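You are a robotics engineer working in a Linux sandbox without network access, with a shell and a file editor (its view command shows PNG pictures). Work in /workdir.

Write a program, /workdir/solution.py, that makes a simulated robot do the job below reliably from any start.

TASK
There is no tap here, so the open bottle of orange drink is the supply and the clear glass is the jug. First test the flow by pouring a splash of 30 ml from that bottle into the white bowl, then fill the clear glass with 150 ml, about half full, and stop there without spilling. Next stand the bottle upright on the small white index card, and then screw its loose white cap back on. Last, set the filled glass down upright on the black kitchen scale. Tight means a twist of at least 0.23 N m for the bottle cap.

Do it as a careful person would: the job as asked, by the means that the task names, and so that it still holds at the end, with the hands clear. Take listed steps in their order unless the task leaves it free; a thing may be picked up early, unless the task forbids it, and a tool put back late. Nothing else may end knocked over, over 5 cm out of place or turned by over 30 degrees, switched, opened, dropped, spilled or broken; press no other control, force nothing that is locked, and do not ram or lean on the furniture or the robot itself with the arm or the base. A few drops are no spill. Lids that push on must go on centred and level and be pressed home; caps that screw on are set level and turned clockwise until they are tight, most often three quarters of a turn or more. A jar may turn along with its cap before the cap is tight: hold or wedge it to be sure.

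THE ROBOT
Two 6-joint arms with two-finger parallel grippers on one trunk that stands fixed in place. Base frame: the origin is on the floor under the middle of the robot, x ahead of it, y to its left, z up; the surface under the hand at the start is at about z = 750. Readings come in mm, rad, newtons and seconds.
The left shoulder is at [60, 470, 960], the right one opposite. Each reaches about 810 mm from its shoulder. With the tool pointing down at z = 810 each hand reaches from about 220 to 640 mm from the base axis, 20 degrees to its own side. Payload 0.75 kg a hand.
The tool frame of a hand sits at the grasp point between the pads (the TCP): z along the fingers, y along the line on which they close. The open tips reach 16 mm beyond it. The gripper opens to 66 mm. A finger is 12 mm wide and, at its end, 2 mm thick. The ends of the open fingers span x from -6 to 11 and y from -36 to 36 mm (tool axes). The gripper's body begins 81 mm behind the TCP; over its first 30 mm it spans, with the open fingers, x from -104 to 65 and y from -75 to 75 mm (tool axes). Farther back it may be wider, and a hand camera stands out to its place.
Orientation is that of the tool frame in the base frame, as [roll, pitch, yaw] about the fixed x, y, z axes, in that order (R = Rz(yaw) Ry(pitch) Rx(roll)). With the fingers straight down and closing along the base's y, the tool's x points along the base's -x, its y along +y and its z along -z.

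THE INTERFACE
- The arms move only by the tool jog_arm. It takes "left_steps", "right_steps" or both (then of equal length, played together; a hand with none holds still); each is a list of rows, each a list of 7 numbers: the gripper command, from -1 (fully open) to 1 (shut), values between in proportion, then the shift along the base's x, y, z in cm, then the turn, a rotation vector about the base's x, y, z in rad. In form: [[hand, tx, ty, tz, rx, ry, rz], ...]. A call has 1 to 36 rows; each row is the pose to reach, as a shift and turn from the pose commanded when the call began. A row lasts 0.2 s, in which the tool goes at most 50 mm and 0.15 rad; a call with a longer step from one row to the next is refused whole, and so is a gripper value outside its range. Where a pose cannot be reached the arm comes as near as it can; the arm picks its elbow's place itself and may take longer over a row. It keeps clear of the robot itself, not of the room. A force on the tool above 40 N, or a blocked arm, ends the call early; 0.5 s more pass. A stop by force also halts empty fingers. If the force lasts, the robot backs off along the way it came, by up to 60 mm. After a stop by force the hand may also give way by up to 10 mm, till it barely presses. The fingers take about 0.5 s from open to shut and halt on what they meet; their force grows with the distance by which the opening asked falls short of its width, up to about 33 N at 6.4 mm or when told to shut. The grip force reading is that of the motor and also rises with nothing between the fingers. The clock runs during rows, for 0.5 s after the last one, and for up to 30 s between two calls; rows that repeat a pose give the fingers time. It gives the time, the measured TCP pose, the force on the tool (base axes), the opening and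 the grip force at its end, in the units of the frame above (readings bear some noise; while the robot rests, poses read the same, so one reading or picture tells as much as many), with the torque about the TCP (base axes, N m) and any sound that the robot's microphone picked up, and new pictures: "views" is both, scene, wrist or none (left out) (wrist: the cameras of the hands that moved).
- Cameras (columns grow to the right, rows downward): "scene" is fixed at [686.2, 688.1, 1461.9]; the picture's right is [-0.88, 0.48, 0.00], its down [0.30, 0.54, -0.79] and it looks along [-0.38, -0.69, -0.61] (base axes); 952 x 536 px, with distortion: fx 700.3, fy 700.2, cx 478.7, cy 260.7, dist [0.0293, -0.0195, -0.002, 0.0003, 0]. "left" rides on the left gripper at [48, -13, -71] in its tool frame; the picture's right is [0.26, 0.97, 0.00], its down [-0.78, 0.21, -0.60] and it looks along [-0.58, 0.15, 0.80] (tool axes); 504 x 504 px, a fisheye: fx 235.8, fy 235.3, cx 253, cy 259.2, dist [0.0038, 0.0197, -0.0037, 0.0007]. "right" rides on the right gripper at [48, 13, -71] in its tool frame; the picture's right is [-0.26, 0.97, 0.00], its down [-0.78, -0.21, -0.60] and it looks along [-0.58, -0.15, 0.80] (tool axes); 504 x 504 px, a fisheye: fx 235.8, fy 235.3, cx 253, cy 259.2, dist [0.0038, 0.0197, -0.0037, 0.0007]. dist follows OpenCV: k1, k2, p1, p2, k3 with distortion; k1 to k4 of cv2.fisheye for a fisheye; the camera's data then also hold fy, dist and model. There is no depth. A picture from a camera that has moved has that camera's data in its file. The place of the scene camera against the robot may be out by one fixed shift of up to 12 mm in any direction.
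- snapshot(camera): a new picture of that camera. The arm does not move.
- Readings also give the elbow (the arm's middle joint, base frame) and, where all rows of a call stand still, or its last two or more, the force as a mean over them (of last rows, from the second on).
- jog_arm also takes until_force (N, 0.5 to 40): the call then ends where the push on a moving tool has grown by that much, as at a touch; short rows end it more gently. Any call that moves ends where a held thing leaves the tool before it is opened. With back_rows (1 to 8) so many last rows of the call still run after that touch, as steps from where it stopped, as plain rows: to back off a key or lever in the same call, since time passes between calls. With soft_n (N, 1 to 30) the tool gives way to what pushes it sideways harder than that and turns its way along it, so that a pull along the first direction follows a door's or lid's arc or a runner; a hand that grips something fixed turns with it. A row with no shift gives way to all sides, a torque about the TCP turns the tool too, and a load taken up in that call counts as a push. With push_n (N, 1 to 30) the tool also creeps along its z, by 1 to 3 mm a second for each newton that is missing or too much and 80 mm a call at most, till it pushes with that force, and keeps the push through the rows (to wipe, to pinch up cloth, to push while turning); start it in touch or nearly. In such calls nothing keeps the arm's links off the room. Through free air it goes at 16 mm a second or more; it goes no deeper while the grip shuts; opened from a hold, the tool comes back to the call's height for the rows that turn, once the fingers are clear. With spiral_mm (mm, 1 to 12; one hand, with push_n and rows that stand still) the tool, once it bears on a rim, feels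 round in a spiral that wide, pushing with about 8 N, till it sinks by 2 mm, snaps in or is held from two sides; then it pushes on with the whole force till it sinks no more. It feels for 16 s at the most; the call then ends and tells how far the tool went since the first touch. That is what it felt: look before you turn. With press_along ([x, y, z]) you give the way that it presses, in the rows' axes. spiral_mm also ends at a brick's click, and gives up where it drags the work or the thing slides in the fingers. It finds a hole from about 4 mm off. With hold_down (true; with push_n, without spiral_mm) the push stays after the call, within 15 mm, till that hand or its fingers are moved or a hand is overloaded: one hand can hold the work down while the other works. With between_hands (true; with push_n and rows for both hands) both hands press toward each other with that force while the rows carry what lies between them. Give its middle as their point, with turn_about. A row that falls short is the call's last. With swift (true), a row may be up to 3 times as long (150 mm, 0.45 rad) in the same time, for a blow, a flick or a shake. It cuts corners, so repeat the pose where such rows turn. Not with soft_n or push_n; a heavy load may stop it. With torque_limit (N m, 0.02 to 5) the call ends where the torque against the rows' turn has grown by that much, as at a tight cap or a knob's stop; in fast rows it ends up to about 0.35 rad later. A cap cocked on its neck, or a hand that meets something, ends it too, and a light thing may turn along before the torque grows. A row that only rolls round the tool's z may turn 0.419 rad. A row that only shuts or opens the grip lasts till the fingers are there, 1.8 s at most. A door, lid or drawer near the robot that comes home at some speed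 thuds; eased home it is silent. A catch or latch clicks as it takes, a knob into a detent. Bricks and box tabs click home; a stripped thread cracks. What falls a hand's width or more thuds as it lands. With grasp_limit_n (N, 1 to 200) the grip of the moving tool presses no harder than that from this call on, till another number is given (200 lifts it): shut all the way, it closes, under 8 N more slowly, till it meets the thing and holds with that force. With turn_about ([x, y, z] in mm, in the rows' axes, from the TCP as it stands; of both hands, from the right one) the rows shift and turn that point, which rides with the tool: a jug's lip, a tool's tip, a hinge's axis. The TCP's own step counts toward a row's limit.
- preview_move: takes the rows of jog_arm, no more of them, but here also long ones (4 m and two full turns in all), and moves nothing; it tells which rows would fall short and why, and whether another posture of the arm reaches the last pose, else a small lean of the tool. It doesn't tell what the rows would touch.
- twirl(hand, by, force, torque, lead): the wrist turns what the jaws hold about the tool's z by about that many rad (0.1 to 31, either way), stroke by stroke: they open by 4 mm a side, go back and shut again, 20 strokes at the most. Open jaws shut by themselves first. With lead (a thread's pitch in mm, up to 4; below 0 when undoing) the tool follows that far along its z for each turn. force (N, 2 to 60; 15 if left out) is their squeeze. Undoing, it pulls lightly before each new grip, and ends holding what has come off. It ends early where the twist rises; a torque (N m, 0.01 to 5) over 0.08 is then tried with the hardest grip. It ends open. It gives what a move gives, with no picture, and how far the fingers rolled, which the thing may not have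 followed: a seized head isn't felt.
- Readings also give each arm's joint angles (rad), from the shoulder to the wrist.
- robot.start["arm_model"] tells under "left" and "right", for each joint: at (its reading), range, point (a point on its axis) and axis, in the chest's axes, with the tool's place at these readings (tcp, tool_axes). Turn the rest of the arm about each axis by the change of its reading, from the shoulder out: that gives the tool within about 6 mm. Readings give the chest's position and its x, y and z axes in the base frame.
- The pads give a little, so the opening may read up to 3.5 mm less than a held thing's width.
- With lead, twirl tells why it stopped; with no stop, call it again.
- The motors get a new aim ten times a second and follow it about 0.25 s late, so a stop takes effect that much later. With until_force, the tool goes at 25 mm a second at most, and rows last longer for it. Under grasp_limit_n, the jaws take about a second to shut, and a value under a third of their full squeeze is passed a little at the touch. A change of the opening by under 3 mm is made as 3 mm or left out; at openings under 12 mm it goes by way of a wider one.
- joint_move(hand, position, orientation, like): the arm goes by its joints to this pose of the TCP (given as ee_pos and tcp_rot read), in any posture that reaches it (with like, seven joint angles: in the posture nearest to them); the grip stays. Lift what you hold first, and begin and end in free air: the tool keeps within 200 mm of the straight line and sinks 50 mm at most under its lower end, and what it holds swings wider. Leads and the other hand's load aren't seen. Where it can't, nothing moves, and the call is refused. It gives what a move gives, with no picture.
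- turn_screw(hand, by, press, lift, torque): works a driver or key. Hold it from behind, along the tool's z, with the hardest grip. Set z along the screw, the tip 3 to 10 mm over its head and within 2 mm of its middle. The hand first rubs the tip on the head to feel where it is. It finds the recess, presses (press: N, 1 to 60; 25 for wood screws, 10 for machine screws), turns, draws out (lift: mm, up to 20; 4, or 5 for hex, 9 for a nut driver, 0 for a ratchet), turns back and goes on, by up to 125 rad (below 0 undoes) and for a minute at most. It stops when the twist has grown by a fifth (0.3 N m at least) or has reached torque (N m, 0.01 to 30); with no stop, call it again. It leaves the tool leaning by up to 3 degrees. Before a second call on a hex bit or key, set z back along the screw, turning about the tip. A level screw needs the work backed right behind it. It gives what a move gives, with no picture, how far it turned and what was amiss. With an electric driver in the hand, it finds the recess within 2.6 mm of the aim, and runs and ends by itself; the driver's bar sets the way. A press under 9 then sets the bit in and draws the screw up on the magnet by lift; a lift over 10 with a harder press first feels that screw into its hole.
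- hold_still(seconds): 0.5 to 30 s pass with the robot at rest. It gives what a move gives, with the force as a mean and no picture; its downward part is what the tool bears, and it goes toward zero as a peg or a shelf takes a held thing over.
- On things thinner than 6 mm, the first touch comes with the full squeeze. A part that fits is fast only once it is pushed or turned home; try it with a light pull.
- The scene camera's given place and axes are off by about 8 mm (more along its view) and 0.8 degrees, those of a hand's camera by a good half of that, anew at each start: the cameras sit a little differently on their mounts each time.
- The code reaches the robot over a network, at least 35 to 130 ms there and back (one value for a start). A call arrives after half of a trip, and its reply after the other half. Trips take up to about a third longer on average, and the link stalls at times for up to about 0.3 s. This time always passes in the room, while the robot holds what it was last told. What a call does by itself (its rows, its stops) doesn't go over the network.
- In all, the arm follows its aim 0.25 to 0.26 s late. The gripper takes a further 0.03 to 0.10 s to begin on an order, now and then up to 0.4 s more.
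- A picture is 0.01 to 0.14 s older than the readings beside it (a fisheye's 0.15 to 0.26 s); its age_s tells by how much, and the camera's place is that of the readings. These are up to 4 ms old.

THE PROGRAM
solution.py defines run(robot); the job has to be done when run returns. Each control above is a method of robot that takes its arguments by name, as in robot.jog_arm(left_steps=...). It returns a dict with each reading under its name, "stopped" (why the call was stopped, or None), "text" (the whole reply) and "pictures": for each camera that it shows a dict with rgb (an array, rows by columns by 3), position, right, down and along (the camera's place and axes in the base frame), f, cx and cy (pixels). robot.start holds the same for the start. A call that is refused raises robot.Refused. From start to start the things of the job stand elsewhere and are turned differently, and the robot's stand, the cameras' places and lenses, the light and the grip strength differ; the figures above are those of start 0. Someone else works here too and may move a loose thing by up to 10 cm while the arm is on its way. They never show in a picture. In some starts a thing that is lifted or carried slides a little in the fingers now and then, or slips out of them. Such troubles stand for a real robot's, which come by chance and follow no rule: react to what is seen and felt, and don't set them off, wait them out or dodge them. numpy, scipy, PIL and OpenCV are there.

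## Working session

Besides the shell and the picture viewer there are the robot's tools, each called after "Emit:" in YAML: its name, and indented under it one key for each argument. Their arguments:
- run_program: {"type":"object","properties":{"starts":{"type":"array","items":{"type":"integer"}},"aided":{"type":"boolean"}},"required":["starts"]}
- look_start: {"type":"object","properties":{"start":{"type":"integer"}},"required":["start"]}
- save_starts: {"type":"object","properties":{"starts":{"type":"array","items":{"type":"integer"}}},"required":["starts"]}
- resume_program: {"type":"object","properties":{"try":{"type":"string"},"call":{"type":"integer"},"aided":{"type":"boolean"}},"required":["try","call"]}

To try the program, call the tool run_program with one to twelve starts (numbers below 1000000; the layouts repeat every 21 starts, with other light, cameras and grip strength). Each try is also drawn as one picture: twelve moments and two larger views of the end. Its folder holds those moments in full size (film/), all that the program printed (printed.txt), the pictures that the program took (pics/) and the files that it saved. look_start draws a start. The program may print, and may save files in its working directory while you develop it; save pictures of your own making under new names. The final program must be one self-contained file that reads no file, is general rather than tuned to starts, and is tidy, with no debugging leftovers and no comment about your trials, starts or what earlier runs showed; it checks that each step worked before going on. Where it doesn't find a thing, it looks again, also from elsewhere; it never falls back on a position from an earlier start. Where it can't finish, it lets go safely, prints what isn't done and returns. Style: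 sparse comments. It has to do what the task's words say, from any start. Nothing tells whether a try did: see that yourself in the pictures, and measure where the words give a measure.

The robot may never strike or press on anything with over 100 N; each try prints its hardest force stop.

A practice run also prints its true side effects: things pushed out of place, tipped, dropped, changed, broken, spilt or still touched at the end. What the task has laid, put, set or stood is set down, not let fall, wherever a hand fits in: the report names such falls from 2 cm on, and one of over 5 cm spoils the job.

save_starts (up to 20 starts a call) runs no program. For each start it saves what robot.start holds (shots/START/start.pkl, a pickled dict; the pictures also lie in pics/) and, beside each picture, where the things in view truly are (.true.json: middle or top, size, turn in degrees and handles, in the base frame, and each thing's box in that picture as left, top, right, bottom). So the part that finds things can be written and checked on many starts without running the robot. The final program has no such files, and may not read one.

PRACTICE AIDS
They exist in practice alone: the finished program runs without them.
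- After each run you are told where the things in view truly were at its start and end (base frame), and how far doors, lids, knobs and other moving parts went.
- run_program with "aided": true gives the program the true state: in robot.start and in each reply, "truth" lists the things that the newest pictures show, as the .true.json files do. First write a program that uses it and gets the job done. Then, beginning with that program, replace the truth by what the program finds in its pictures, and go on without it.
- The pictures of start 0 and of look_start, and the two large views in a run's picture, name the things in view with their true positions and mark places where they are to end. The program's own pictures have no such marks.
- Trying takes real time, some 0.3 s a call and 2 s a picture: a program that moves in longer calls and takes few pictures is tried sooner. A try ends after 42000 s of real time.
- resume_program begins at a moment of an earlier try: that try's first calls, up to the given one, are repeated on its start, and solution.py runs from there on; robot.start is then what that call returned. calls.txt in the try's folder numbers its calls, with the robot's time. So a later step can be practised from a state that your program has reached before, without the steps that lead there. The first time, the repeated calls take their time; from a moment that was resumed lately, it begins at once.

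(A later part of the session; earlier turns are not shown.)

```bash
cd /workdir; cat src/b_vision.py; cat src/c_pour.py
```

```text
Edge = namedtuple('Edge', 'points tangents layer contrast width')
Shape = namedtuple('Shape', 'name outline size height yaws')
Seen = namedtuple('Seen', 'place up yaw score level')


def circle(radius, z, count, layer, contrast, width=0.0):
    """With a width, a line that is brighter than both sides; without, an area that is brighter than what is round it.

    A negative contrast means darker.
    """
    a = np.pi * (2 * np.arange(count) + 1) / count
    return Edge(np.c_[radius * np.cos(a), radius * np.sin(a), 0 * a + z], np.c_[-np.sin(a), np.cos(a), 0 * a], layer, contrast, width)


def strokes(ends, count, layer, contrast):
    """Straight edges, each given by its two ends, with the area on their left."""
    u = (np.arange(count)[:, None] + 0.5) / count
    ends = np.array(ends, float)
    points = [a + (b - a) * u for a, b in ends]
    tangents = [(b - a) / np.linalg.norm(b - a) + 0 * u for a, b in ends]
    return Edge(np.vstack(points), np.vstack(tangents), layer, contrast, 0.0)


def rectangle(x, y, corner, count, layer, contrast):
    a, b = x - corner, y - corner
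    ends = [[(x, -b, 0), (x, b, 0)], [(a, y, 0), (-a, y, 0)], [(-x, b, 0), (-x, -b, 0)], [(-a, -y, 0), (a, -y, 0)]]
    return strokes(ends, count, layer, contrast)


def flanks(radius, low, high, away, count, layer, contrast):
    """The two sides of an upright cylinder, seen from so far along -x."""
    x = -radius * min(radius / away, 0.9)
    y = np.sqrt(radius ** 2 - x ** 2)
    return strokes([[(x, -y, low), (x, -y, high)], [(x, y, high), (x, y, low)]], count, layer, contrast)


def bottle_outline(away):
    """The pale ring on the neck, the label's upper edge, its sides, its orange band and the drink near the foot."""
    return [circle(19.4, 0, 40, 'white', 0.08, 4.0), circle(35, -49.5, 28, 'any', 0.13), flanks(35, -78, -54, away, 4, 'any', 0.13),
            flanks(35, -99, -87, away, 4, 'drink', 0.12), flanks(35, -175, -150, away, 5, 'drink', 0.12)]


BOTTLE = Shape('bottle', bottle_outline, 18, 187, None)
CAPPED = BOTTLE._replace(outline=lambda away: [circle(20.0, 21.5, 36, 'any', 0.13), *bottle_outline(away)[1:]])
BOTTLE_RINGS = (22, 0), (36, -44), (36, -187)
NECK = Shape('neck', lambda away: bottle_outline(away)[:1], 20, 187, [0])
CAP = Shape('cap', lambda away: [circle(20.0, 0, 36, 'white', 0.18)], 20, 15, [0])
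BOWL = Shape('bowl', lambda away: [circle(74.5, 0, 48, 'white', 0.2)], 75, 68, [0])
GLASS = Shape('glass', lambda away: [circle(37.5, 0, 56, 'bright', -0.08, 2.0)], 30, 92, [0])
CARD = Shape('card', lambda away: [rectangle(63.5, 38, 4, 10, 'white', 0.2)], 55, 2, np.arange(20) * np.pi / 20)
SCALE = Shape('scale', lambda away: [rectangle(85, 110, 22, 12, 'bright', -0.2)], 100, 18, np.arange(20) * np.pi / 20)


class View:
    """One picture of a hand's camera."""

    def __init__(self, picture, centre, axes, tcp=None, hidden=()):
        self.lens, self.centre, self.axes, self.tcp = picture, centre, axes, tcp
        self.rgb = cv2.GaussianBlur(picture['rgb'].astype(np.float32), (0, 0), 0.6)
        red, green, blue = cv2.split(self.rgb)
        self.layers = {'white': self.rgb.min(2) + 8, 'bright': self.rgb.max(2) + 8, 'pale': (blue + 8) / (red + 8),
                       'drink': 0.25 + np.clip((red - green) / (red + green + 16), 0.1, 0.6)}
        rows, columns = red.shape
        self.clear = np.zeros((rows, columns), np.uint8)
        cv2.circle(self.clear, (columns // 2, rows // 2), int(0.495 * columns), 1, -1)
        self.clear[[0, -1]] = self.clear[:, [0, -1]] = 0
        for corners in hidden:
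            cv2.fillPoly(self.clear, [self.project(corners).round().astype(np.int32)], 0)
        self.clear = cv2.erode(self.clear, np.ones((5, 5), np.uint8))

    def hide(self, place, up, *rings):
        """Leave out what lies behind a round thing, given by the radii and heights of its rings."""
        points = np.vstack([circle(radius, z, 24, None, 0).points for radius, z in rings]) @ tilt_to(up).T + place
        cv2.fillPoly(self.clear, [cv2.convexHull(self.project(points).round().astype(np.int32))], 0)
        return self

    def project(self, points):
        x, y, z = np.moveaxis((points - self.centre) @ self.axes, -1, 0)
        radius = np.hypot(x, y) + 1e-9
        angle = np.arctan2(radius, z)
        scale = angle * np.polyval([*self.lens['dist'][::-1], 1], np.minimum(angle, 1.4) ** 2) / radius
        return np.stack([self.lens['cx'] + self.lens['f'] * scale * x, self.lens['cy'] + self.lens['fy'] * scale * y], -1)

    def standing(self, place, up, points):
        """The pixels of points on a thing at this levelled place."""
        return self.project(self.tcp + (place + points - self.tcp) @ tilt_to(up).T)

    def sample(self, layer, pixels):
        flat = pixels.reshape(-1, 2)
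        values = map_coordinates(layer, [flat[:, 1], flat[:, 0]], order=int(layer.dtype != np.uint8), mode='nearest')
        return values.reshape(pixels.shape[:-1])

    def trace(self, points, tangents):
        """Pixels of an outline's points, and the directions to its area."""
        pixels = self.project(points)
        along = self.project(points + 0.5 * tangents) - pixels
        return pixels, along[..., ::-1] * [1, -1] / np.linalg.norm(along, axis=-1, keepdims=True)

    def gap(self, edge, distance):
        return 1.3 + 0.62 * edge.width * self.lens['f'] / distance

    def response(self, edge, gap, read):
        """1 where the picture shows this edge with its usual contrast; read(layer, k) reads k pixels inward."""
        def contrast(a, b):
            return (a - b) / (a + b) / edge.contrast

        if edge.layer == 'any':
            value = np.hypot(*(contrast(read(self.layers[name], gap), read(self.layers[name], -gap)) for name in ('bright', 'pale')))
            return np.minimum(value, value ** 0.3)
        layer = self.layers[edge.layer]
        inside, outside = read(layer, gap), read(layer, -gap)
        if not edge.width:
            return contrast(inside, outside)
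        middle = sum(read(layer, k * (gap - 1.3)) for k in (-0.7, -0.25, 0.25, 0.7)) / 4
        sides = np.stack([contrast(middle, inside), contrast(middle, outside)])
        return 0.75 * sides.min(0) + 0.25 * sides.max(0)

    def across(self, edge, pixels, inward, gap):
        return self.response(edge, gap, lambda layer, k: self.sample(layer, pixels + k * inward))

    def candidates(self, shape, near, radius):
        """The likeliest places and turns of a thing that stands on the table; the first two lie close to near."""
        near = at(near, TABLE + shape.height)
        distance = np.linalg.norm(near - self.centre)
        step = max(0.13 * shape.size, 2.2 * distance / self.lens['f'])
        sight = (near - self.centre) / distance
        frame = tilt_to(sight)
        across, depths = np.arange(-radius - 25, radius + 25, step), np.arange(-radius - 25, radius + 25, 0.07 * distance)
        places = near + np.stack(np.meshgrid(across, across, depths), -1).reshape(-1, 3) @ frame.T
        slack = 20 + 0.06 * np.hypot(*(places - self.centre).T[:2])
        places = places[(np.hypot(*(places - near).T[:2]) < radius + 0.04 * distance) & (np.abs(places[:, 2] - near[2]) < slack)]
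        places = places[np.linalg.norm(places - self.centre, axis=1) > 0.5 * distance]
        if not len(places):
            return []
        facing = np.arctan2(*(places - self.centre).T[1::-1])
        edges = shape.outline(span(near, self.centre))[:2 if distance < 220 else None]
        maps = [self.edge_maps(edge, distance, int(round(0.6 * step * self.lens['f'] / distance))) for edge in edges]
        best, turns = np.zeros(len(places)), np.zeros(len(places))
        for yaw in [facing] if shape.yaws is None else [np.full(1, yaw) for yaw in shape.yaws]:
            spin, total, seen = Rotation.from_euler('z', yaw).as_matrix().transpose(0, 2, 1), 0.0, 0.0
            for edge, stack in zip(edges, maps):
                pixels, inward = self.trace(places[:, None] + edge.points[::2] @ spin, edge.tangents[::2] @ spin)
                u, v = np.moveaxis(np.clip(pixels.round().astype(int), 0, np.array(self.clear.shape[::-1]) - 1), -1, 0)
                sector = np.round(np.arctan2(inward[..., 1], inward[..., 0]) * len(stack) / (2 * np.pi)).astype(int)
                total = total + (stack[sector % len(stack), v, u] * self.clear[v, u]).sum(1)
                seen = seen + (0.4 + 0.6 * self.clear[v, u]).sum(1)
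            turns = np.where(total / seen > best, yaw, turns)
            best = np.maximum(best, total / seen)
        found, pixels = [], self.project(places)
        for within in [35] * 2 + [np.inf] * 6:
            i = int(np.argmax(best * (np.hypot(*(places - near).T[:2]) < within)))
            if best[i] > 0.2:
                found.append((places[i], turns[i]))
            best[np.linalg.norm(pixels - pixels[i], axis=1) < 0.22 * shape.size * self.lens['f'] / distance] = 0
        return found

    def edge_maps(self, edge, distance, slack):
        gap, maps = self.gap(edge, distance) + 0.4, []
        for angle in np.arange(16) * np.pi / 8:
            def read(layer, k):
                return cv2.warpAffine(layer, np.c_[np.eye(2), -k * heading(angle)[:2]], layer.shape[::-1],
                                      borderMode=cv2.BORDER_REPLICATE)

            maps.append(cv2.dilate(np.clip(self.response(edge, gap, read), 0, 1), np.ones((2 * slack + 1, 2 * slack + 1), np.uint8)))
        return np.array(maps)

    def settle(self, edges, posed, start, spread, ranges):
        """Fit the numbers that place some edges; posed(numbers, points) gives the points in the base frame."""
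        numbers, spread = np.array(start, float), np.array(spread, float)
        points = np.vstack([edge.points for edge in edges])
        for reach in ranges:
            offsets = np.arange(-reach, reach + 0.01, 0.25)
            targets, normals, strength, visible = [], [], [], []
            for edge in edges:
                here = posed(numbers, edge.points)
                pixels, inward = self.trace(here, posed(numbers, edge.points + edge.tangents) - here)
                gap = self.gap(edge, np.linalg.norm(here - self.centre, axis=1))[:, None, None]
                value = self.across(edge, pixels[:, None] + offsets[:, None] * inward[:, None], inward[:, None], gap)
                pick = np.argmax(value * (1 - 0.3 * (offsets / reach) ** 2), 1)
                targets.append(pixels + offsets[pick, None] * inward)
                normals.append(inward)
                strength.append(np.clip(value[np.arange(len(pick)), pick], 0, 1))
                visible.append(self.sample(self.clear, pixels))
            targets, normals, strength, visible = map(np.concatenate, (targets, normals, strength, visible))

            def misses(trial):
                return ((self.project(posed(trial, points)) - targets) * normals).sum(1)

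            for _ in range(4):
                miss = misses(numbers)
                weight = strength * visible / 0.9 / np.sqrt(1 + (miss / (0.25 * reach + 0.3)) ** 2)
                slopes = np.array([(misses(numbers + 1e-4 * row) - miss) * 1e4 for row in np.diag(spread)]).T
                matrix = np.vstack([slopes * weight[:, None], np.eye(len(spread))])
                numbers -= spread * np.linalg.lstsq(matrix, np.r_[miss * weight, numbers / spread], rcond=None)[0]
        support = strength * visible * (np.abs(misses(numbers)) < 0.8 * ranges[-1])
        return numbers, float(support.sum() / (0.25 + 0.75 * visible).sum())

    def refine(self, shape, place, yaw):
        """Fit a standing thing, allowing for the camera being tilted against its readings."""
        def posed(numbers, points):
            spot = at(place[:2] + numbers[:2], TABLE + shape.height + numbers[2])
            turn = np.arctan2(*(spot - self.centre)[1::-1]) if shape.yaws is None else yaw + numbers[5]
            return self.centre + (points @ rot_z(turn).T + spot - self.centre) @ rot([*numbers[3:5], 0]).T

        size = shape.size * self.lens['f'] / np.linalg.norm(place - self.centre)
        ranges = [round(max(k * size, least)) for k, least in ((0.16, 4), (0.1, 3), (0.05, 2), (0.03, 2))]
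        start = [0, 0, place[2] - TABLE - shape.height, 0, 0, 0]
        free = shape.yaws is not None and len(shape.yaws) > 1
        edges = shape.outline(span(place, self.centre))
        numbers, score = self.settle(edges, posed, start, [300, 300, 8, 0.045, 0.045, 1 if free else 1e-3], ranges)
        found, tilt = posed(numbers, np.zeros((1, 3)))[0], rot([*numbers[3:5], 0])
        distance = np.linalg.norm(found - self.centre)
        odd = (numbers[2] / (18 + 0.04 * distance)) ** 4 + (np.hypot(*numbers[3:5]) / 0.2) ** 4
        odd += (np.linalg.norm(found - place) / (0.4 * distance)) ** 4
        if shape.name == 'cap' and distance > 170:
            top = self.sample(self.layers['white'], self.project(posed(numbers, np.vstack([k * edges[0].points for k in (0.2, 0.45, 0.7)]))))
            odd += (top.std() / top.mean() / 0.2) ** 4
        return Seen(found, tilt[:, 2], yaw + numbers[5], score / (1 + odd), self.tcp + tilt.T @ (found - self.tcp))

    def find(self, shape, near, radius):
        fits = [self.refine(shape, *candidate) for candidate in self.candidates(shape, near, radius)]
        best = max(fits, key=lambda fit: fit.score + 0.08 * (span(fit.level, near) < 35), default=None)
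        return best and self.polish(shape, best, near, radius + 40)

    def polish(self, shape, best, near, radius):
        for shift in np.vstack([np.eye(3), -np.eye(3)]) * 0.25 * shape.size:
            fit = self.refine(shape, best.place + shift, best.yaw)
            if fit.score > best.score + 0.02 and span(fit.place, near) < radius:
                best = fit
        return best

    def held(self, shape, place, up, lean, rise=8.0):
        """Fit a thing near the hand that is about at this place, give or take rise, and leans from up by about lean."""
        ahead = place - self.centre - up * ((place - self.centre) @ up)
        away = np.linalg.norm(ahead)
        frame = np.stack([ahead / away, np.cross(up, ahead / away), up], 1)

        def posed(numbers, points):
            return place + numbers[:3] + points @ (frame @ rot([*numbers[3:], 0])).T

        fits = [self.settle(shape.outline(away), posed, [*shift, 0, 0], [8, 8, rise, lean, lean], [9, 6, 4, 3, 2])
                for shift in np.vstack([np.zeros(3), 5 * frame.T, -5 * frame.T, -10 * up, -15 * up])]
        numbers, score = max(fits, key=lambda fit: fit[1])
        return Seen(place + numbers[:3], frame @ rot([*numbers[3:], 0])[:, 2], 0.0, score, place + numbers[:3])


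class Eye:
    """A hand's camera. It finds its true place on the hand from the outline of the fingers."""

    def __init__(self, arm):
        self.arm = arm
        picture = arm.bot.state['pictures'][arm.name]
        self.place = arm.R.T @ (np.array(picture['position']) - arm.p)
        self.axes = arm.R.T @ np.array([picture['right'], picture['down'], picture['along']], float).T
        self.given = self.place, self.axes
        self.backlit = [picture['rgb']]

    def finger(self, side, top, inner):
        """The corners of a fingertip, and points so far back along its two outer edges."""
        y = self.arm.opening / 2
        upper, lower = np.array([11, side * (y + 1.25), 16]), np.array([1, side * y, 16])
        return (upper + np.outer(top, [0.193, 0.457 * side, -1]), lower + np.outer(inner, [-0.364, 0.1 * side, -1]))

    def calibrate(self, picture):
        self.backlit.append(picture['rgb'])
        view, ends = View({**picture, 'rgb': np.max(self.backlit, 0)}, *self.given), []
        for side in (-1, 1):
            top, inner = self.finger(side, [2, 24], [36, 2, 0])
            ends += [pair[::-side] for pair in (inner[:2], inner[2] + [[2, 0, 0], [8, 0, 0]], top)]
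        edge = strokes(ends, 10, 'bright', -0.25)
        grid = np.arange(-15, 15.1, 1.5)
        shifts = np.stack(np.meshgrid(grid, grid, grid[::2]), -1).reshape(-1, 3)
        pixels, inward = view.trace(edge.points[::2] - shifts[:, None], edge.tangents[::2])
        shift = shifts[np.argmax(np.clip(view.across(edge, pixels, inward, 2.5), 0, 2).mean(1))]
        numbers, score = view.settle([edge], lambda k, points: view.centre + (points - k[:3] - view.centre) @ rot(k[3:]),
                                     [*shift, 0, 0, 0], [6, 6, 6, 0.005, 0.005, 0.005], [5, 3, 2])
        if score > 0.7:
            self.place, self.axes = view.centre + numbers[:3], rot(numbers[3:]) @ view.axes
        return score

    def view(self, picture):
        arm = self.arm
        if len(self.backlit) < 4 and arm.opening > 64:
            self.calibrate(picture)
        p, R, hidden = arm.p, arm.R, []
        for side in (-1, 1):
            top, inner = self.finger(side, np.linspace(80, 0, 9), np.linspace(0, 95, 9))
            hidden.append(p + np.vstack([top, inner, [-10, 150 * side, -80]]) @ R.T)
        return View(picture, p + R @ self.place, R @ self.axes, p, hidden)

    def look(self):
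        return self.view(self.arm.bot.call('snapshot', camera=self.arm.name)['pictures'][self.arm.name])


class Hold:
    """How a round thing sits in a hand: the middle of its top ring and its axis, in the tool's frame."""

    def __init__(self, eye, shape, place, up):
        arm = self.arm = eye.arm
        self.eye, self.shape, self.origin = eye, shape, (arm.p, arm.R)
        self.point, self.axis = arm.R.T @ (place - arm.p), arm.R.T @ up
        self.seen = self.inspect()
        self.first, self.up = self.point, arm.R @ self.axis

    @property
    def place(self):
        return self.arm.p + self.arm.R @ self.point

    @property
    def slide(self):
        return float((self.first - self.point) @ self.axis)

    def inspect(self, view=None):
        arm = self.arm
        seen = (view or self.eye.look()).held(self.shape, self.place, arm.R @ self.axis, 0.08 if self.shape.name == 'bottle' else 0.03)
        if seen.score > 0.42:
            axis = arm.R.T @ seen.up
            axis[1] *= self.shape is GLASS or self.shape.name == 'bottle' and abs(axis[1]) > 0.07
            self.point, self.axis = arm.R.T @ (seen.place - arm.p), axis / np.linalg.norm(axis)
        return seen.score > 0.42

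    def view(self, *rings):
        """A new picture without the held thing, whose shape is given as for View.hide."""
        return self.eye.look().hide(self.place, self.arm.R @ self.axis, *rings)

    def upright(self, R, up=None):
        """The orientation near this one in which the thing is as upright as it stood, or along up."""
        up = rot_z(rotvec(R @ self.origin[1].T)[2]) @ self.up if up is None else up
        return Rotation.align_vectors([up], [R @ self.axis])[0].as_matrix() @ R
class Spout:
    """The mouth of the bottle in the left hand, over a vessel. The bottle tilts to the hand's right, about the fingers' length.

    Offsets are (ahead, left, up) from over the vessel's middle.
    """

    READY, LAST = 1.15, 1.75
    BESIDE = (-25, 25, 0)
    LOOKOUTS = (-45, 60, 10), (-20, 60, 10), BESIDE, (-45, 130, 40), (25, 60, 40), (-45, -10, 40), (-105, 60, 40), (40, 120, 40)
    LAG, GLANCE = 0.9, 0.17

    def __init__(self, hold, shape, place):
        self.hold, self.arm, self.shape = hold, hold.arm, shape
        self.place, self.up, self.yaw = place, UP, 0.0
        self.over = (-12, 14, -12) if shape is BOWL else (14, 10, 0)
        self.face()

    @property
    def tilt(self):
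        return float(np.arccos(self.arm.R @ self.hold.axis @ self.up))

    def pose(self, tilt, offset):
        """The hand's pose, high enough for the bottle's foot to clear everything."""
        hold, level = self.hold, tool(self.yaw, 0.06, np.pi)
        R = tilt_to(self.up) @ rot(heading(self.yaw) * tilt) @ tilt_to(level @ hold.axis).T @ level
        rise = max(92 + 232 * np.cos(tilt) + 35.5 * np.sin(tilt), 150)
        mouth = self.place + rot_z(self.yaw) @ offset + (rise - self.shape.height) * UP
        return mouth - R @ (hold.point + 17 * hold.axis), R

    def room(self, offset):
        """How much room the bottle's foot, the hand's body and the wrist have to the robot's stand and in the arm's reach."""
        p, R = self.pose(self.READY, offset)
        foot, body = p + R @ (self.hold.point - 187 * self.hold.axis), p + R @ [-104, 0, -96]
        reach = self.arm.reach(p, R)
        return min(foot[0] - 225, span(body, self.arm.shoulder) - 135, reach - 165, Arm.EASY_REACH - reach)

    def face(self):
        def room(yaw):
            self.yaw = yaw
            return min(self.room(self.BESIDE), self.room(self.over), 30)

        self.yaw = max(self.arm.bearing(self.place) + np.arange(0.4, 1.3, 0.05), key=room)

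    def checked(self, stopped):
        if stopped:
            raise Trouble(f'the left arm was stopped: {stopped}')

    def sweep(self, tilt, offset, step=0.06):
        start = self.tilt
        path = [start + (tilt - start) * u for u in ease(int(abs(tilt - start) / step) + 1)]
        self.checked(self.arm.follow([self.arm.inverse(*self.pose(angle, offset)) for angle in path]))

    def roll(self, *angles):
        """Tilt by the last joint alone, a row for each angle."""
        self.checked(self.arm.send([self.arm.aim + [0, 0, 0, 0, 0, self.arm.side * angle] for angle in angles]))

    def locate(self, radius):
        """Much of the vessel is hidden, so a poor fit counts only where the vessel is expected."""
        seen = self.hold.view(*BOTTLE_RINGS).find(self.shape, self.place, radius)
        if not seen or seen.score < (0.44 if span(seen.level, self.place) < 35 else 0.55):
            return False
        self.place, self.up = seen.level, seen.up
        return True

    def arrive(self):
        """Come to the side of the vessel, from which it can be seen. If it is not there, look from all round."""
        for offset in self.LOOKOUTS:
            if offset is self.BESIDE or self.room(offset) > 0:
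                if self.tilt < 0.5:
                    self.arm.line(*self.pose(0, offset), step=22, turn=0.06, within=8)
                    self.sweep(self.READY, offset)
                self.arm.line(*self.pose(self.READY, offset), step=16, within=8)
                if self.locate(130):
                    return self.face()
        raise Trouble(f'the {self.shape.name} was not found')

    def aim(self):
        """Bring the mouth over the vessel; gives whether the vessel is still there."""
        for _ in range(4):
            self.arm.line(*self.pose(self.READY, self.BESIDE), step=14, turn=0.03, within=3)
            if not self.locate(25):
                return False
            if span(self.pose(self.READY, self.BESIDE)[0], self.arm.p) < 6:
                break
        self.arm.line(*self.pose(self.READY, self.over), step=10, turn=0.03, within=2.5)
        return True

    def pour(self, gauge):
        """Pour until the gauge shows its target; gives whether it does."""
        self.sweep(gauge.START, self.over, 0.035)
        amount = gauge()
        for attempt in range(4):
            if amount > gauge.TARGET - gauge.SLACK or self.tilt > self.LAST - 0.15:
                break
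            if attempt:
                self.roll(0.05, 0.085, 0.1)
            self.run_to(gauge)
            self.roll(-0.06, -0.095, -0.11, -0.11, -0.11, -0.11)
            amount = (gauge() + gauge()) / 2
        return amount > gauge.TARGET - gauge.SLACK

    def run_to(self, gauge):
        """Tilt on while the flow is too weak, and end when what is under way will make up the target."""
        history, clock, glances = [], self.arm.bot.state['t'], 0
        for _ in range(400):
            clock, glances = clock + self.GLANCE, glances + 1
            history.append((clock, gauge()))
            recent = np.array([entry for entry in history if entry[0] > clock - gauge.MEMORY])
            if len(recent) < 2:
                continue
            flow, amount = np.polyfit(recent[:, 0] - clock, recent[:, 1], 1)
            missing = gauge.TARGET - amount
            if missing < np.clip(flow, 0, 20) * self.LAG or self.tilt > self.LAST:
                return
            if glances >= 2 and flow < np.clip(missing / 4, 2.5, gauge.FLOW):
                self.roll(gauge.STEP if missing > 60 else 0.011)
                clock, glances = self.arm.bot.state['t'], 0

    def leave(self):
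        """Turn the bottle upright again, even if it slides meanwhile."""
        if self.arm.opening > 25 and self.tilt > 0.3:
            width, self.arm.held_width = self.arm.held_width, 25.0
            self.sweep(0, self.over)
            self.arm.held_width = width


class BowlGauge:
    """The deeper the pool in the white bowl, the less blue comes back from its floor. Gives ml."""

    TARGET, SLACK, FLOW = 30, 8, 2.5
    START, STEP, MEMORY = 1.345, 0.011, 1.25
    FLOOR = np.vstack([circle(radius, -60, 3 * radius, None, 0).points for radius in range(3, 32, 2)])
    WALL = np.vstack([circle(radius, z, 120, None, 0).points for radius, z in ((68, -12), (65, -21), (62, -29))])

    def __init__(self):
        self.spout, self.dry = None, None

    def colours(self, view, points):
        pixels = view.standing(self.spout.place, self.spout.up, points)
        pixels = pixels[view.sample(view.clear, pixels) > 0]
        red, blue = (view.sample(view.rgb[..., channel], pixels) + 2 for channel in (0, 2))
        if len(red) < 40:
            raise Trouble('the inside of the bowl cannot be seen')
        return red, np.log(red / blue)

    def __call__(self):
        view = self.spout.hold.view(*BOTTLE_RINGS)
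        (wall_red, wall), (floor_red, floor) = self.colours(view, self.WALL), self.colours(view, self.FLOOR)
        lit = 0.45 * min(np.percentile(wall_red, 80), floor_red.max())
        tint = floor[floor_red > lit].mean() - np.median(wall[wall_red > lit])
        self.dry = tint if self.dry is None else min(self.dry, tint)
        return 52 * (tint - self.dry) + 52 * (tint - self.dry) ** 2


class GlassGauge:
    """The right camera looks at the glass from the side. The drink's width gives the scale, the rim the zero. Gives ml."""

    TARGET, SLACK, FLOW = 150, 12, 20
    START, STEP, MEMORY = 1.385, 0.023, 2.4
    DEPTHS, ACROSS = np.arange(18, 76, 0.5), np.arange(-60, 60, 0.5)
    WALL = np.array([[-36 * heading(angle) - UP * depth for angle in np.linspace(-0.8, 0.8, 17)] for depth in DEPTHS])
    LEAST = 40

    def __init__(self, eye, place, up):
        view = eye.look()
        place = view.tcp + tilt_to(up) @ (place - view.tcp)
        rim = view.held(GLASS, place, up, 0.01)
        self.eye, self.rim, self.widths = eye, rim.place if rim.score > 0.3 else place, []
        self.frame = tilt_to(up) @ rot_z(np.arctan2(*(self.rim - view.centre)[1::-1]))

    def redness(self, view, points):
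        pixels = view.project(self.rim + points @ self.frame.T)
        red, green = (view.sample(view.rgb[..., channel], pixels) + 4 for channel in (0, 1))
        return np.median((red - green) / (red + green), 1)

    def __call__(self):
        view = self.eye.look()
        redness = self.redness(view, self.WALL)
        clear, full = np.median(redness[:30]), redness.max()
        if full - clear < 0.22:
            return self.LEAST
        depth = self.DEPTHS[np.argmax(redness > (clear + full) / 2)]
        if depth < 58:
            band = np.array([[(0, y, -depth - below) for below in range(3, 16)] for y in self.ACROSS])
            drink = np.cumsum(np.clip(self.redness(view, band) - clear, 0, 0.35) - 0.14)
            self.widths.append(np.clip(0.5 * (np.argmax(drink) - np.argmin(drink[:np.argmax(drink) + 1])), 60, 85))
        return max(150 + 4.07 * (41.3 - depth * 72 / np.median(self.widths[-15:] or 72)), self.LEAST)
```

```bash
cd /workdir; cat dev/f6.py dev/f7.py dev/log.py dev/harness.py; cat dev/trace2.py; cat dev/sheet.py; cat dev/off.py | head -80; ls runs | grep 023
```

```text
# dry run: tilt to 70 deg only; in some starts the left hand lets go after the first stroke
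def _dry(self, gauge):
    TAG[0] = 'dry'; self.sweep(1.21, self.over, 0.035); gauge(); self.arm.send([self.arm.aim] * 15); gauge();
    shot(self.arm.bot, 'scene', 'dryscene'); TAG[0] = 'pour'
    log('DRY', self.shape.name, 'point', self.hold.point, 'axis', np.degrees(self.hold.axis), 'g', self.arm.opening, 'q', self.arm.q, told('bottle', self.shape.name))
    JOB[0].bottle_weight += 0.01 * gauge.TARGET
    return True
Spout.pour = _dry
_tc3 = Job.turn_cap
def _force(self, pose, stroke):
    first = self.turned == 0; r = _tc3(self, pose, stroke)
    if first and int(self.bot.robot.start['left_ee_pos'][0]) % 3 == 0: log('FORCED release'); self.left.release()
    return r
Job.turn_cap = _force
def go(robot): steps(robot)
def run(robot): watched(go, robot, 45)
def go(robot): steps(robot)
def run(robot): watched(go, robot, 170)

def _wrap(cls, name):
    f = getattr(cls, name)
    def g(self, *a, **k):
        old = TAG[0]; TAG[0] = name
        try: return f(self, *a, **k)
        finally: TAG[0] = old
    setattr(cls, name, g)
for _n in ('survey', 'take_bottle', 'hoist_bottle', 'put_back', 'stand_bottle', 'onto_card', 'take_cap', 'hold_bottle', 'seat_cap', 'tighten_cap', 'take_glass', 'onto_scale', 'weigh_glass', 'pour', 'hands_off', 'cap_bottle', 'watch_glass'):
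    if hasattr(Job, _n): _wrap(Job, _n)
_find = View.find
def _lfind(self, shape, near, radius):
    s = _find(self, shape, near, radius)
    log('  find', TAG[0], shape.name, *(['none'] if s is None else [s.score, s.level, 'up', np.degrees(s.up[:2]), 'd', span(s.level, near)]))
    return s
View.find = _lfind
_held = View.held
def _lheld(self, shape, place, up, lean, *a):
    s = _held(self, shape, place, up, lean, *a); R = self.R
    log('  held', TAG[0], shape.name, s.score, 'at', R.T @ (s.place - self.tcp), 'axis', np.degrees(R.T @ s.up))
    return s
View.held = _lheld
_view = Eye.view
def _lview(self, picture):
    v = _view(self, picture); v.R = self.arm.R; return v
Eye.view = _lview
for _n in ('set_opening', 'lower', 'stretch', 'hoist', 'pick_up'):
    def _mk(name, f):
        def g(self, *a, **k):
            r = f(self, *a, **k); show(self, f'{name}{[round(float(x)) for x in a if isinstance(x, (int, float))]} {r if name == "lower" else ""}', *WATCH); return r
        return g
    setattr(Arm, _n, _mk(_n, getattr(Arm, _n)))
WATCH = ['bottle']

_on = Job.over_neck
def _lon(self, R):
    z = _on(self, R); log('  ring-cap', z - self.hold.place, 'true', true('bottle') + [0, 0, 77.5] - true('cap')); return z
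Job.over_neck = _lon
_on2 = Job.off_neck
def _lon2(self):
    d = _on2(self); log('  off_neck', d, 'true', true('bottle') - true('cap') + [0, 0, 77.5], told('cap', 'bottle')); return d
Job.off_neck = _lon2
_oc = Job.on_card
def _loc(self):
    s = _oc(self); log('  on_card', s, self.place['bottle'] - self.place['card'], 'true', true('bottle') - true('card')); return s
Job.on_card = _loc
_tc = Job.turn_cap; _tw = Job.twist; TW = []
def _ltw(self):
    t = _tw(self); TW.append(f"{self.turned:.2f}:{t:.2f}({-self.left.read('wrist_torque')[2]:.2f})"); return t
Job.twist = _ltw
def _ltc(self, pose, stroke):
    TW.clear(); r = _tc(self, pose, stroke)
    log('STROKE', r, 'of', stroke, *TW, 'left', self.left.opening, 'F', self.right.read('ft_force'), told('bottle', 'cap')); return r
Job.turn_cap = _ltc
_send = Arm.send
def _lsend(self, aims, **o):
    r = _send(self, aims, **o)
    if r and 'would meet' in r: log('SHORT', TAG[0], r)
    return r
Arm.send = _lsend
_ti = Trouble.__init__
def _lti(self, *a): log('TROUBLE', type(self).__name__, TAG[0], *a); _ti(self, *a)
Trouble.__init__ = _lti
JOB = []; NCALL = []
_c2 = Bot.call
def _c3(self, control, **a): NCALL.append(0); return _c2(self, control, **a)
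Bot.call = _c3
_si = Spout.__init__
def _lsi(self, *a): _si(self, *a); JOB[0].sp = self
Spout.__init__ = _lsi
def _gauged(cls):
    f = cls.__call__
    def g(self):
        old = TAG[0]; TAG[0] = 'G' + cls.__name__[0]; v = f(self); TAG[0] = old; sp = JOB[0].sp; t = TRUTH.get(NAMES['bottle'], {})
        log('  gauge', cls.__name__[0], len(NCALL) - 1, sp.arm.bot.state['t'], 'ml', float(v), 'tilt', np.degrees(sp.tilt), t.get('tilt'), 'g', sp.arm.opening, 'wall', round(time.time() - T0)); return v
    cls.__call__ = g
_gauged(BowlGauge); _gauged(GlassGauge)
def steps(robot, before=None):
    j = Job(robot); JOB[:] = [j]
    for (name, step), watch in zip(j.steps(), (['bottle'], ['bottle', 'card'], ['bottle', 'cap'], ['glass'])):
        WATCH[:] = watch; step(); log('DID', name, j.bot.state['t'], told(*NAMES))
        if 'card' in name: log('STOOD spot', j.spot_on_card() - j.place['card'], 'to_left', j.to_left)
    return j


# ---- dev harness
import builtins, pickle, signal, time, traceback
_LOG = open('log.txt', 'w'); CALLS = []; TRUTH = {}; T0 = time.time(); TAG = ['']
def log(*a): builtins.print(*[np.round(x, 1) if isinstance(x, np.ndarray) else round(x, 2) if isinstance(x, float) else x for x in a], file=_LOG, flush=True)
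def _truth(r):
    for t in r.get('truth') or []:
        if t['centre'][0] < 720 or t['name'] not in ('sports drink bottle', 'bottle cap'): TRUTH[t['name']] = t
_call = Bot.call
def _logged(self, control, **a):
    r = _call(self, control, **a); _truth(r)
    e = {k: v for k, v in self.state.items() if k not in ('pictures', 'text', 'arm_model', 'truth')}
    e.update(control=control, wall=time.time() - T0, tag=TAG[0], truth={k: dict(v) for k, v in TRUTH.items()}, aim={x.name: x.aim.copy() for x in (self.left, self.right)},
             args={k: v for k, v in a.items() if 'steps' not in k}, stopped=r.get('stopped'),
             pictures={c: {k: (cv2.imencode('.png', v)[1] if k == 'rgb' else v) for k, v in p.items()} for c, p in (r.get('pictures') or {}).items()})
    pickle.dump(e, _DUMP); _DUMP.flush()
    if r.get('stopped'): log('STOP', self.state['t'], TAG[0], r['stopped'][:110])
    return r
_DUMP = open('calls.pkl', 'wb'); Bot.call = _logged
NAMES = dict(bottle='sports drink bottle', cap='bottle cap', card='index card', bowl='cereal bowl', glass='tumbler', scale='kitchen scale')
def true(n): return np.array(TRUTH[NAMES[n]]['centre'], float)
def told(*ns): return ' '.join(f"{n}{[int(v) for v in t['centre']]}y{t['yaw']:.0f}t{t.get('tilt')}".replace(' ', '') for n in ns for t in [TRUTH.get(NAMES[n])] if t)
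def show(arm, tag, *ns): log(tag, arm.bot.state['t'], arm.name[0], arm.p, 'F', np.round(arm.read('ft_force')).astype(int).tolist(), 'Tz', float(arm.read('wrist_torque') @ arm.R[:, 2]), 'g', arm.opening, told(*ns))
def shot(bot, cam, tag): TAG[0] = tag; r = bot.call('snapshot', camera=cam); TAG[0] = ''; return r
class Watchdog(BaseException): pass
def _alarm(*a): raise Watchdog()
def watched(fn, robot, minutes):
    pickle.dump({k: v for k, v in robot.start.items()}, open('start.pkl', 'wb'))
    signal.signal(signal.SIGALRM, _alarm); signal.alarm(int(minutes * 60)); _truth(robot.start)
    try: fn(robot)
    except BaseException: log(traceback.format_exc()[-900:]); builtins.print('ended by exception')
    log('real minutes', (time.time() - T0) / 60)
# usage: trace2.py run hand first last [thing]
exec(open('/workdir/dev/off.py').read())
run,h=sys.argv[1:3]; f=Fake.__new__(Fake); f.start=pickle.load(open(f'/workdir/runs/{run}/start.pkl','rb')); b=Bot(f); a=getattr(b,h); C=calls(run)
np.set_printoptions(precision=1)
for i,e in list(enumerate(C))[int(sys.argv[3]):int(sys.argv[4]) or None]:
    b.state.update(e)
    if e['control']=='snapshot': continue
    t=[e['truth'].get(NAMES[n]) for n in sys.argv[5:]]
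    print(i,e['tag'][:8],'%.1f'%e['t'],a.p,'r%.0f'%a.reach(a.p,a.R),'q',(1000*a.q[1:3]).round().astype(int),'F',a.read('ft_force').round().astype(int),'T',(100*a.read('wrist_torque')).round().astype(int),'g',a.opening,e[h+'_grip_force'],(e['stopped'] or '')[:60],*[f"{[int(v) for v in x['centre']]} y{x['yaw']:.0f} t{x.get('tilt')}" for x in t if x])
# usage: sheet.py out scale cols run:tag,tag ...   (tag '*' = all)
exec(open('/workdir/dev/off.py').read())
out,sc,cols=sys.argv[1],float(sys.argv[2]),int(sys.argv[3]); ims=[]
for a in sys.argv[4:]:
    pat,tags=a.split(':')
    for run in sorted(glob.glob('/workdir/runs/'+pat),key=lambda s:int(s.split('start')[-1])):
        run=run.split('/')[-1]
        for i,e in enumerate(calls(run)):
            for c,p in e['pictures'].items():
                if tags=='*' or e['tag'] in tags.split(',') or str(i) in tags.split(','):
                    im=decoded(p)['rgb'][:,:,::-1]; im=cv2.resize(im,(int(504*sc),int(504*sc)),interpolation=cv2.INTER_AREA if sc<1 else cv2.INTER_CUBIC)
                    cv2.putText(im,f"{run.split('start')[-1]} {e['tag']} #{i}",(3,14),0,.5,(0,255,255),1); ims.append(im)
while len(ims)%cols: ims.append(np.zeros_like(ims[0]))
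cv2.imwrite(out,np.vstack([np.hstack(ims[i:i+cols]) for i in range(0,len(ims),cols)]))
import sys,pickle,json,glob,numpy as np,cv2
sys.path.insert(0,'/workdir/dev')
exec('\n\n'.join(open(f).read() for f in sorted(glob.glob('/workdir/src/*.py'))))
NAMES = dict(bottle='sports drink bottle', cap='bottle cap', card='index card', bowl='cereal bowl', glass='tumbler', scale='kitchen scale')
class Fake:
    Refused=KeyError
    def __init__(s,n): s.start=pickle.load(open(f'/workdir/shots/{n}/start.pkl','rb'))
def layout(n):
    out={}
    for m in (n,(n+21)%42):
      for f in glob.glob(f'/workdir/shots/{m}/pics/*.true.json'):
        for t in json.load(open(f))['things']:
            for k,v in NAMES.items():
                if t['name']==v and t['centre'][0]<720: out.setdefault(k,np.array(t['centre']+[np.radians(t['yaw'])]))
    return out
def calls(run):
    out=[]
    with open(f'/workdir/runs/{run}/calls.pkl','rb') as f:
        for _ in range(100000):
            try: out.append(pickle.load(f))
            except Exception: break
    return out
def decoded(p): return {**p,'rgb':cv2.imdecode(p['rgb'],1)}
SH=dict(bottle=BOTTLE,bowl=BOWL,glass=GLASS,cap=CAP,card=CARD,scale=SCALE)
np.set_printoptions(linewidth=200,suppress=True,precision=2)
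def views(run):
    """yields (entry, eye, view, bot) for every hand picture of a run"""
    f=Fake.__new__(Fake); n=int(run.split('start')[-1]); import os
    f.start=pickle.load(open(f'/workdir/runs/{run}/start.pkl' if os.path.exists(f'/workdir/runs/{run}/start.pkl') else f'/workdir/shots/{n}/start.pkl','rb'))
    b=Bot(f); eyes={a.name:Eye(a) for a in (b.left,b.right)}
    for i,e in enumerate(calls(run)):
        b.state.update(e); e['i']=i
        for h,p in e['pictures'].items():
            if h in eyes: yield e,eyes[h],eyes[h].view(decoded(p)),b
def tr(e,n):
    t=e['truth'].get(NAMES['bottle' if n=='neck' else n]); return None if t is None else np.array(t['centre'],float)
def posedpts(v,shape,s):
    T=Rotation.align_vectors([s.up],[UP])[0].as_matrix(); yaw=np.arctan2(*(s.place-v.centre)[1::-1]) if shape.yaws is None else s.yaw
    return np.vstack([s.place+e.points@(T@rot_z(yaw)).T for e in shape.outline(span(s.place,v.centre))])
def crop(v,P,text='',size=300,margin=1.5,Q=None):
    uv=v.project(P); c=(uv.min(0)+uv.max(0))/2; h=max(np.ptp(uv,axis=0).max()/2*margin,25); k=size/2/h
    im=v.lens['rgb'][:,:,::-1].copy(); im[v.clear==0]//=2
    im=cv2.warpAffine(im,np.array([[k,0,size/2-k*c[0]],[0,k,size/2-k*c[1]]]),(size,size),flags=cv2.INTER_CUBIC)
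    for p in uv: cv2.circle(im,tuple(((p-c)*k+size/2).round().astype(int)),1,(0,255,0),-1)
    for p in ([] if Q is None else v.project(Q)): cv2.circle(im,tuple(((p-c)*k+size/2).round().astype(int)),1,(255,0,255),-1)
    cv2.putText(im,text,(3,14),0,.45,(0,255,255),1); return im
def sheet(ims,cols,out):
    ims=list(ims)
    while len(ims)%cols: ims.append(np.zeros_like(ims[0]))
    cv2.imwrite(out,np.vstack([np.hstack(ims[i:i+cols]) for i in range(0,len(ims),cols)]))
023_start0
023_start1
023_start12
023_start19
023_start2
023_start25
023_start36
023_start4
023_start41
023_start45
023_start7
023_start9
```

```bash
cd /workdir; cut -c1-210 runs/023_start41/log.txt | head -70; python3 dev/trace2.py 023_start41 left 0 0 bottle | cut -c1-200 | sed -n 14,75p
```

```text
  find survey bottle 0.86 [492.7 -36.8 936.6] up [1.  4.4] d 274.08
  find survey bowl 1.0 [372.1 245.7 825.3] up [-0.1  2.3] d 59.96
  find survey glass 0.87 [502.9  87.8 849.8] up [0.9 4.9] d 159.74
  find take_bottle bottle 0.87 [510.6  -3.6 927.2] up [3.2 0.5] d 37.65
  find take_bottle bottle 0.85 [511.8  -3.9 931.4] up [2.4 0.7] d 1.2
  find take_bottle bottle 0.83 [509.4  -7.6 932.3] up [1.5 1.7] d 4.42
set_opening[0]  32.8 l [501.3  -4.9 934.2] F [-6, 11, 3] Tz -0.1 g 35.6 bottle[496,-30,852]y-4t0
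  held take_bottle bottle 0.76 at [-3.1  0.4  9.9] axis [57.2  0.4 -3.8]
pick_up[42]  35.4 l [500.  -6. 977.] F [0, -3, -15] Tz 0.08 g 35.2 bottle[496,-29,893]y-4t1
  held take_bottle bottle 0.78 at [-3.7  0.4 10.5] axis [57.1  1.2 -4.7]
hoist[1060]  38.8 l [ 499.3   -3.8 1058. ] F [0, -1, -15] Tz 0.07 g 35.2 bottle[497,-23,975]y-3t1
  held hoist_bottle bottle 0.8 at [-3.3  0.4  9.7] axis [57.1  0.8 -4.7]
  held pour bottle 0.81 at [-3.4  0.3  9.9] axis [57.1  0.8 -4.8]
  find pour bowl 0.33 [403.1 255.6 820.7] up [-0.3  0.1] d 32.45
  find pour bowl 0.39 [525.  219.9 830.1] up [-3.   0.6] d 154.98
  find pour bowl 0.44 [374.2 276.  818. ] up [-0. -0.] d 30.33
  find pour bowl 0.67 [381.9 289.4 811.9] up [1.3 1.1] d 15.48
  find pour bowl 0.64 [380.9 287.5 812.5] up [0.8 0.8] d 2.2
  gauge B 39 59.2 ml 0.0 tilt 69.7 68 g 34.8 wall 83
  gauge B 41 62.9 ml 0.16 tilt 69.49 68 g 34.8 wall 88
DRY bowl point [-3.4  0.3  9.9] axis [57.1  0.  -4.8] g 34.8 q [ 1.1  0.3  2.6 -1.9  1.4 -1.4] bottle[378,368,908]y0t68 bowl[384,258,784]y-143t0
  held pour bottle 0.71 at [-3.1  0.8  9.8] axis [56.5 -0.8 -9.6]
  find pour glass 0.95 [516.6 110.1 833.7] up [0.6 2.1] d 26.16
STOP 80.6 watch_glass stopped in row 8 (left hand): the held thing left the tool; the commanded pose is now the measured one
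  find watch_glass glass 0.76 [502.9  72.1 841.6] up [-2.9 -0.6] d 40.4
  held watch_glass glass 0.43 at [-75.7  -7.1  52.7] axis [-47.4  -0.2 -32.1]
TROUBLE Lost pour the left hand lost what it held
set_opening[66]  105.1 l [494.7 153.3 961.5] F [-4, 5, 3] Tz 0.02 g 66.0 bottle[470,155,785]y-23t89
  find survey bottle 0.59 [541.3 -92.1 935.8] up [-0.6  2.1] d 102.01
  find survey bottle 0.58 [616.2 170.7 932.6] up [2.1 0.1] d 207.09
  find survey bottle 0.63 [543.5  73.4 929.6] up [-1.  4.] d 260.77
  find survey bottle 0.45 [378.3 133.6 927.7] up [ 0. -3.] d 25.03
  find survey bottle 0.59 [434.3 127.1 929.5] up [ 0.5 -2.8] d 102.97
  find survey bottle 0.57 [631.5 254.3 943.8] up [-3.6 -0.8] d 237.48
TROUBLE Trouble survey the bottle was not found
        ~~~~~^^^^^^^
  File "solution.py", line 1649, in steps
    WATCH[:] = watch; step(); log('DID', name, j.bot.state['t'], told(*NAMES))
                      ~~~~^^
  File "solution.py", line 1574, in g
    try: return f(self, *a, **k)
                ~^^^^^^^^^^^^^^^
  File "solution.py", line 1177, in pour
    self.carry(self.left, self.take_bottle, self.pour_all)
    ~~~~~~~~~~^^^^^^^^^^^^^^^^^^^^^^^^^^^^^^^^^^^^^^^^^^^^
  File "solution.py", line 1067, in carry
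    self.survey([self.hold.shape], [arm, self.left if arm is self.right else self.right])
    ~~~~~~~~~~~^^^^^^^^^^^^^^^^^^^^^^^^^^^^^^^^^^^^^^^^^^^^^^^^^^^^^^^^^^^^^^^^^^^^^^^^^^
  File "solution.py", line 1574, in g
    try: return f(self, *a, **k)
                ~^^^^^^^^^^^^^^^
  File "solution.py", line 975, in survey
    raise Trouble(f'the {shape.name} was not found')
<run_path>.Trouble: the bottle was not found

real minutes 4.97
17 take_bot 32.8 [501.3  -4.9 934.2] r478 q [ 737 1522] F [-6 11  3] T [-12  -3  -6] g 35.6 32.6  [496, -30, 852] y-4 t0
19 take_bot 35.4 [500.  -6. 977.] r479 q [ 649 1517] F [  0  -3 -15] T [ -2 -34  22] g 35.2 31.0  [496, -29, 893] y-4 t1
21 hoist_bo 37.2 [499.1  -4.2 999.4] r479 q [ 602 1515] F [  0  -1 -15] T [ -1 -31  20] g 35.2 31.1  [496, -26, 917] y-4 t1
22 hoist_bo 38.8 [ 499.3   -3.8 1058. ] r490 q [ 511 1456] F [  0  -1 -15] T [  0 -26  27] g 35.2 31.7  [497, -23, 975] y-3 t1
25 pour 43.3 [ 346.3  310.2 1085.8] r220 q [-494 2597] F [ 10 -11  -4] T [  0  20 -41] g 35.2 31.5  [355, 294, 1007] y13 t2
26 pour 47.9 [347.3 317.9 983.7] r178 q [ -38 2742] F [ 3 -1  3] T [-51  58  -5] g 35.2 31.3  [365, 374, 953] y1 t64
27 pour 48.9 [347.4 318.7 981.8] r178 q [ -31 2744] F [0 0 2] T [-61  32 -23] g 35.2 31.1  [365, 375, 953] y1 t65
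29 pour 50.5 [341.3 284.3 973. ] r206 q [  79 2646] F [-2 12  0] T [-60  45 -29] g 35.2 31.1  [358, 342, 944] y1 t66
31 pour 52.5 [ 393.   318.6 1011.8] r211 q [ -96 2628] F [ -3  -2 -19] T [-63 -18  34] g 35.2 31.4  [412, 377, 985] y0 t67
33 pour 54.8 [338.5 311.6 964. ] r200 q [ 115 2667] F [ 4 -1  3] T [-47  47 -29] g 34.8 30.7  [352, 370, 935] y5 t66
35 pour 56.4 [345.  322.9 958.7] r192 q [ 101 2695] F [  2 -11 -15] T [-38 -28  30] g 34.8 30.3  [364, 380, 926] y1 t64
37 pour 58.1 [358.7 311.2 946.7] r209 q [ 192 2635] F [-6  8  3] T [-57  54   2] g 34.8 30.6  [377, 367, 914] y1 t64
38 dry 59.2 [357.8 311.  935. ] r209 q [ 262 2634] F [-4 10  3] T [-63  58   2] g 34.8 30.2  [377, 369, 907] y0 t68
40 dry 62.9 [358.3 310.  935.6] r210 q [ 262 2630] F [-2  6  3] T [-64  46   2] g 34.8 30.4  [377, 368, 908] y0 t68
43 pour 68.0 [ 358.2  302.1 1042.1] r228 q [-255 2567] F [-1 -3  2] T [-4 13 19] g 34.8 29.6  [376, 283, 963] y15 t7
44 pour 69.0 [ 358.2  302.1 1042.1] r228 q [-255 2567] F [-1 -1  2] T [-5 12 24] g 34.8 30.4  [376, 284, 963] y15 t7
46 pour 71.8 [ 470.   162.3 1079.7] r366 q [  33 2042] F [-12  10  -6] T [ -7 -22  28] g 34.4 29.8  [477, 148, 988] y-6 t5
47 pour 76.4 [473.3 173.  982.9] r345 q [ 314 2129] F [2 0 2] T [-51  62 -26] g 34.8 30.4  [507, 230, 947] y-14 t63
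48 pour 77.3 [473.1 173.6 981.7] r344 q [ 316 2131] F [1 2 0] T [-52  44 -18] g 34.8 30.3  [507, 230, 947] y-14 t64
50 watch_gl 80.6 [472.9 172.9 983.5] r344 q [ 316 2131] F [ 0  1 -2] T [ -5 -39   5] g 0.0 26.0 stopped in row 8 (left hand): the held thing left the tool;  [470, 155, 785] y-23 t89
51 watch_gl 81.4 [472.9 172.9 983.5] r344 q [ 316 2131] F [-2  2 -2] T [ -3 -38  12] g 0.0 25.5  [470, 155, 785] y-23 t89
52 watch_gl 85.0 [472.9 173.2 983.3] r344 q [ 316 2131] F [ 0  1 -1] T [ -2 -27   6] g 0.0 26.3  [470, 155, 785] y-23 t89
53 watch_gl 86.1 [472.9 173.1 983.2] r344 q [ 316 2131] F [-2  0 -1] T [ -5 -30   5] g 0.0 25.6  [470, 155, 785] y-23 t89
54 watch_gl 87.1 [473.2 172.7 983.9] r345 q [ 316 2129] F [-1  1 -1] T [  1 -27   3] g 0.0 25.4  [470, 155, 785] y-23 t89
56 watch_gl 89.6 [473.2 172.7 983.9] r345 q [ 316 2129] F [-1  1 -1] T [ -3 -21   8] g 0.0 25.9  [470, 155, 785] y-23 t89
57 watch_gl 91.8 [473.2 172.7 983.9] r345 q [ 316 2129] F [-2  0 -1] T [ -6 -16   3] g 0.0 25.5  [470, 155, 785] y-23 t89
59 pour 92.8 [473.2 172.7 983.9] r345 q [ 316 2129] F [-2  5 -2] T [  5  28 -21] g 0.0 25.9  [470, 155, 785] y-23 t89
60 pour 94.2 [493.5 153.8 960.2] r376 q [ 452 2000] F [-7 12  6] T [ 10  31 -31] g 0.0 25.5  [470, 155, 785] y-23 t89
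61 pour 98.8 [494.3 153.1 961.2] r377 q [ 454 1995] F [-5  8  5] T [  8  23 -27] g 0.0 25.8  [470, 155, 785] y-23 t89
62 pour 103.3 [494.6 152.7 961.9] r378 q [ 454 1993] F [-4  6  5] T [  9  21 -19] g 0.0 26.4  [470, 155, 785] y-23 t89
63 pour 105.1 [494.7 153.3 961.5] r378 q [ 454 1993] F [-4  5  3] T [ 1 -6 -5] g 66.0 0.1  [470, 155, 785] y-23 t89
64 pour 106.5 [ 494.7  152.9 1002.3] r382 q [ 351 1974] F [  0   0 -10] T [  0 -35  18] g 66.0 0.1  [470, 155, 785] y-23 t89
65 pour 107.4 [ 494.5  153.2 1008.1] r383 q [ 339 1972] F [ -2   2 -10] T [  4 -34  16] g 66.0 0.0  [470, 155, 785] y-23 t89
66 survey 110.2 [ 494.9  152.8 1009.7] r383 q [ 337 1969] F [ 2 -1 -8] T [  6 -26   9] g 66.0 0.1  [470, 155, 785] y-23 t89
68 survey 113.7 [ 489.6  159.6 1052.1] r384 q [ 229 1967] F [ 3 -5 -8] T [  0 -34  20] g 66.0 0.0  [470, 155, 785] y-23 t89
69 survey 121.5 [ 422.8  180.3 1077.4] r511 q [ 166 1332] F [-2  1 -9] T [-14 -37   2] g 66.0 0.0  [470, 155, 785] y-23 t89
70 survey 122.5 [ 418.   172.1 1088.3] r514 q [ 162 1312] F [-2  0 -9] T [-12 -36   5] g 66.0 0.1  [470, 155, 785] y-23 t89
72 survey 127.7 [ 418.1  172.6 1090.7] r515 q [ 159 1309] F [ 1 -2 -5] T [ -7 -30   3] g 66.0 0.0  [470, 155, 785] y-23 t89
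74 survey 131.8 [ 310.3  202.5 1071.4] r447 q [-115 1681] F [ 12 -10   7] T [13 28 -6] g 66.0 0.1  [470, 155, 785] y-23 t89
76 survey 136.0 [ 399.6  281.2 1088. ] r502 q [  73 1389] F [-14   7 -11] T [-26 -30   4] g 66.0 0.0  [470, 155, 785] y-23 t89
78 survey 141.0 [ 480.3  399.4 1089.5] r528 q [ 194 1223] F [-13   0  -7] T [ 0 -2 -3] g 66.0 0.1  [470, 155, 785] y-23 t89
80 survey 146.3 [ 480.6  399.4 1089.4] r528 q [ 195 1222] F [-9  1 -3] T [ 0  1 -3] g 66.0 0.0  [470, 155, 785] y-23 t89
```

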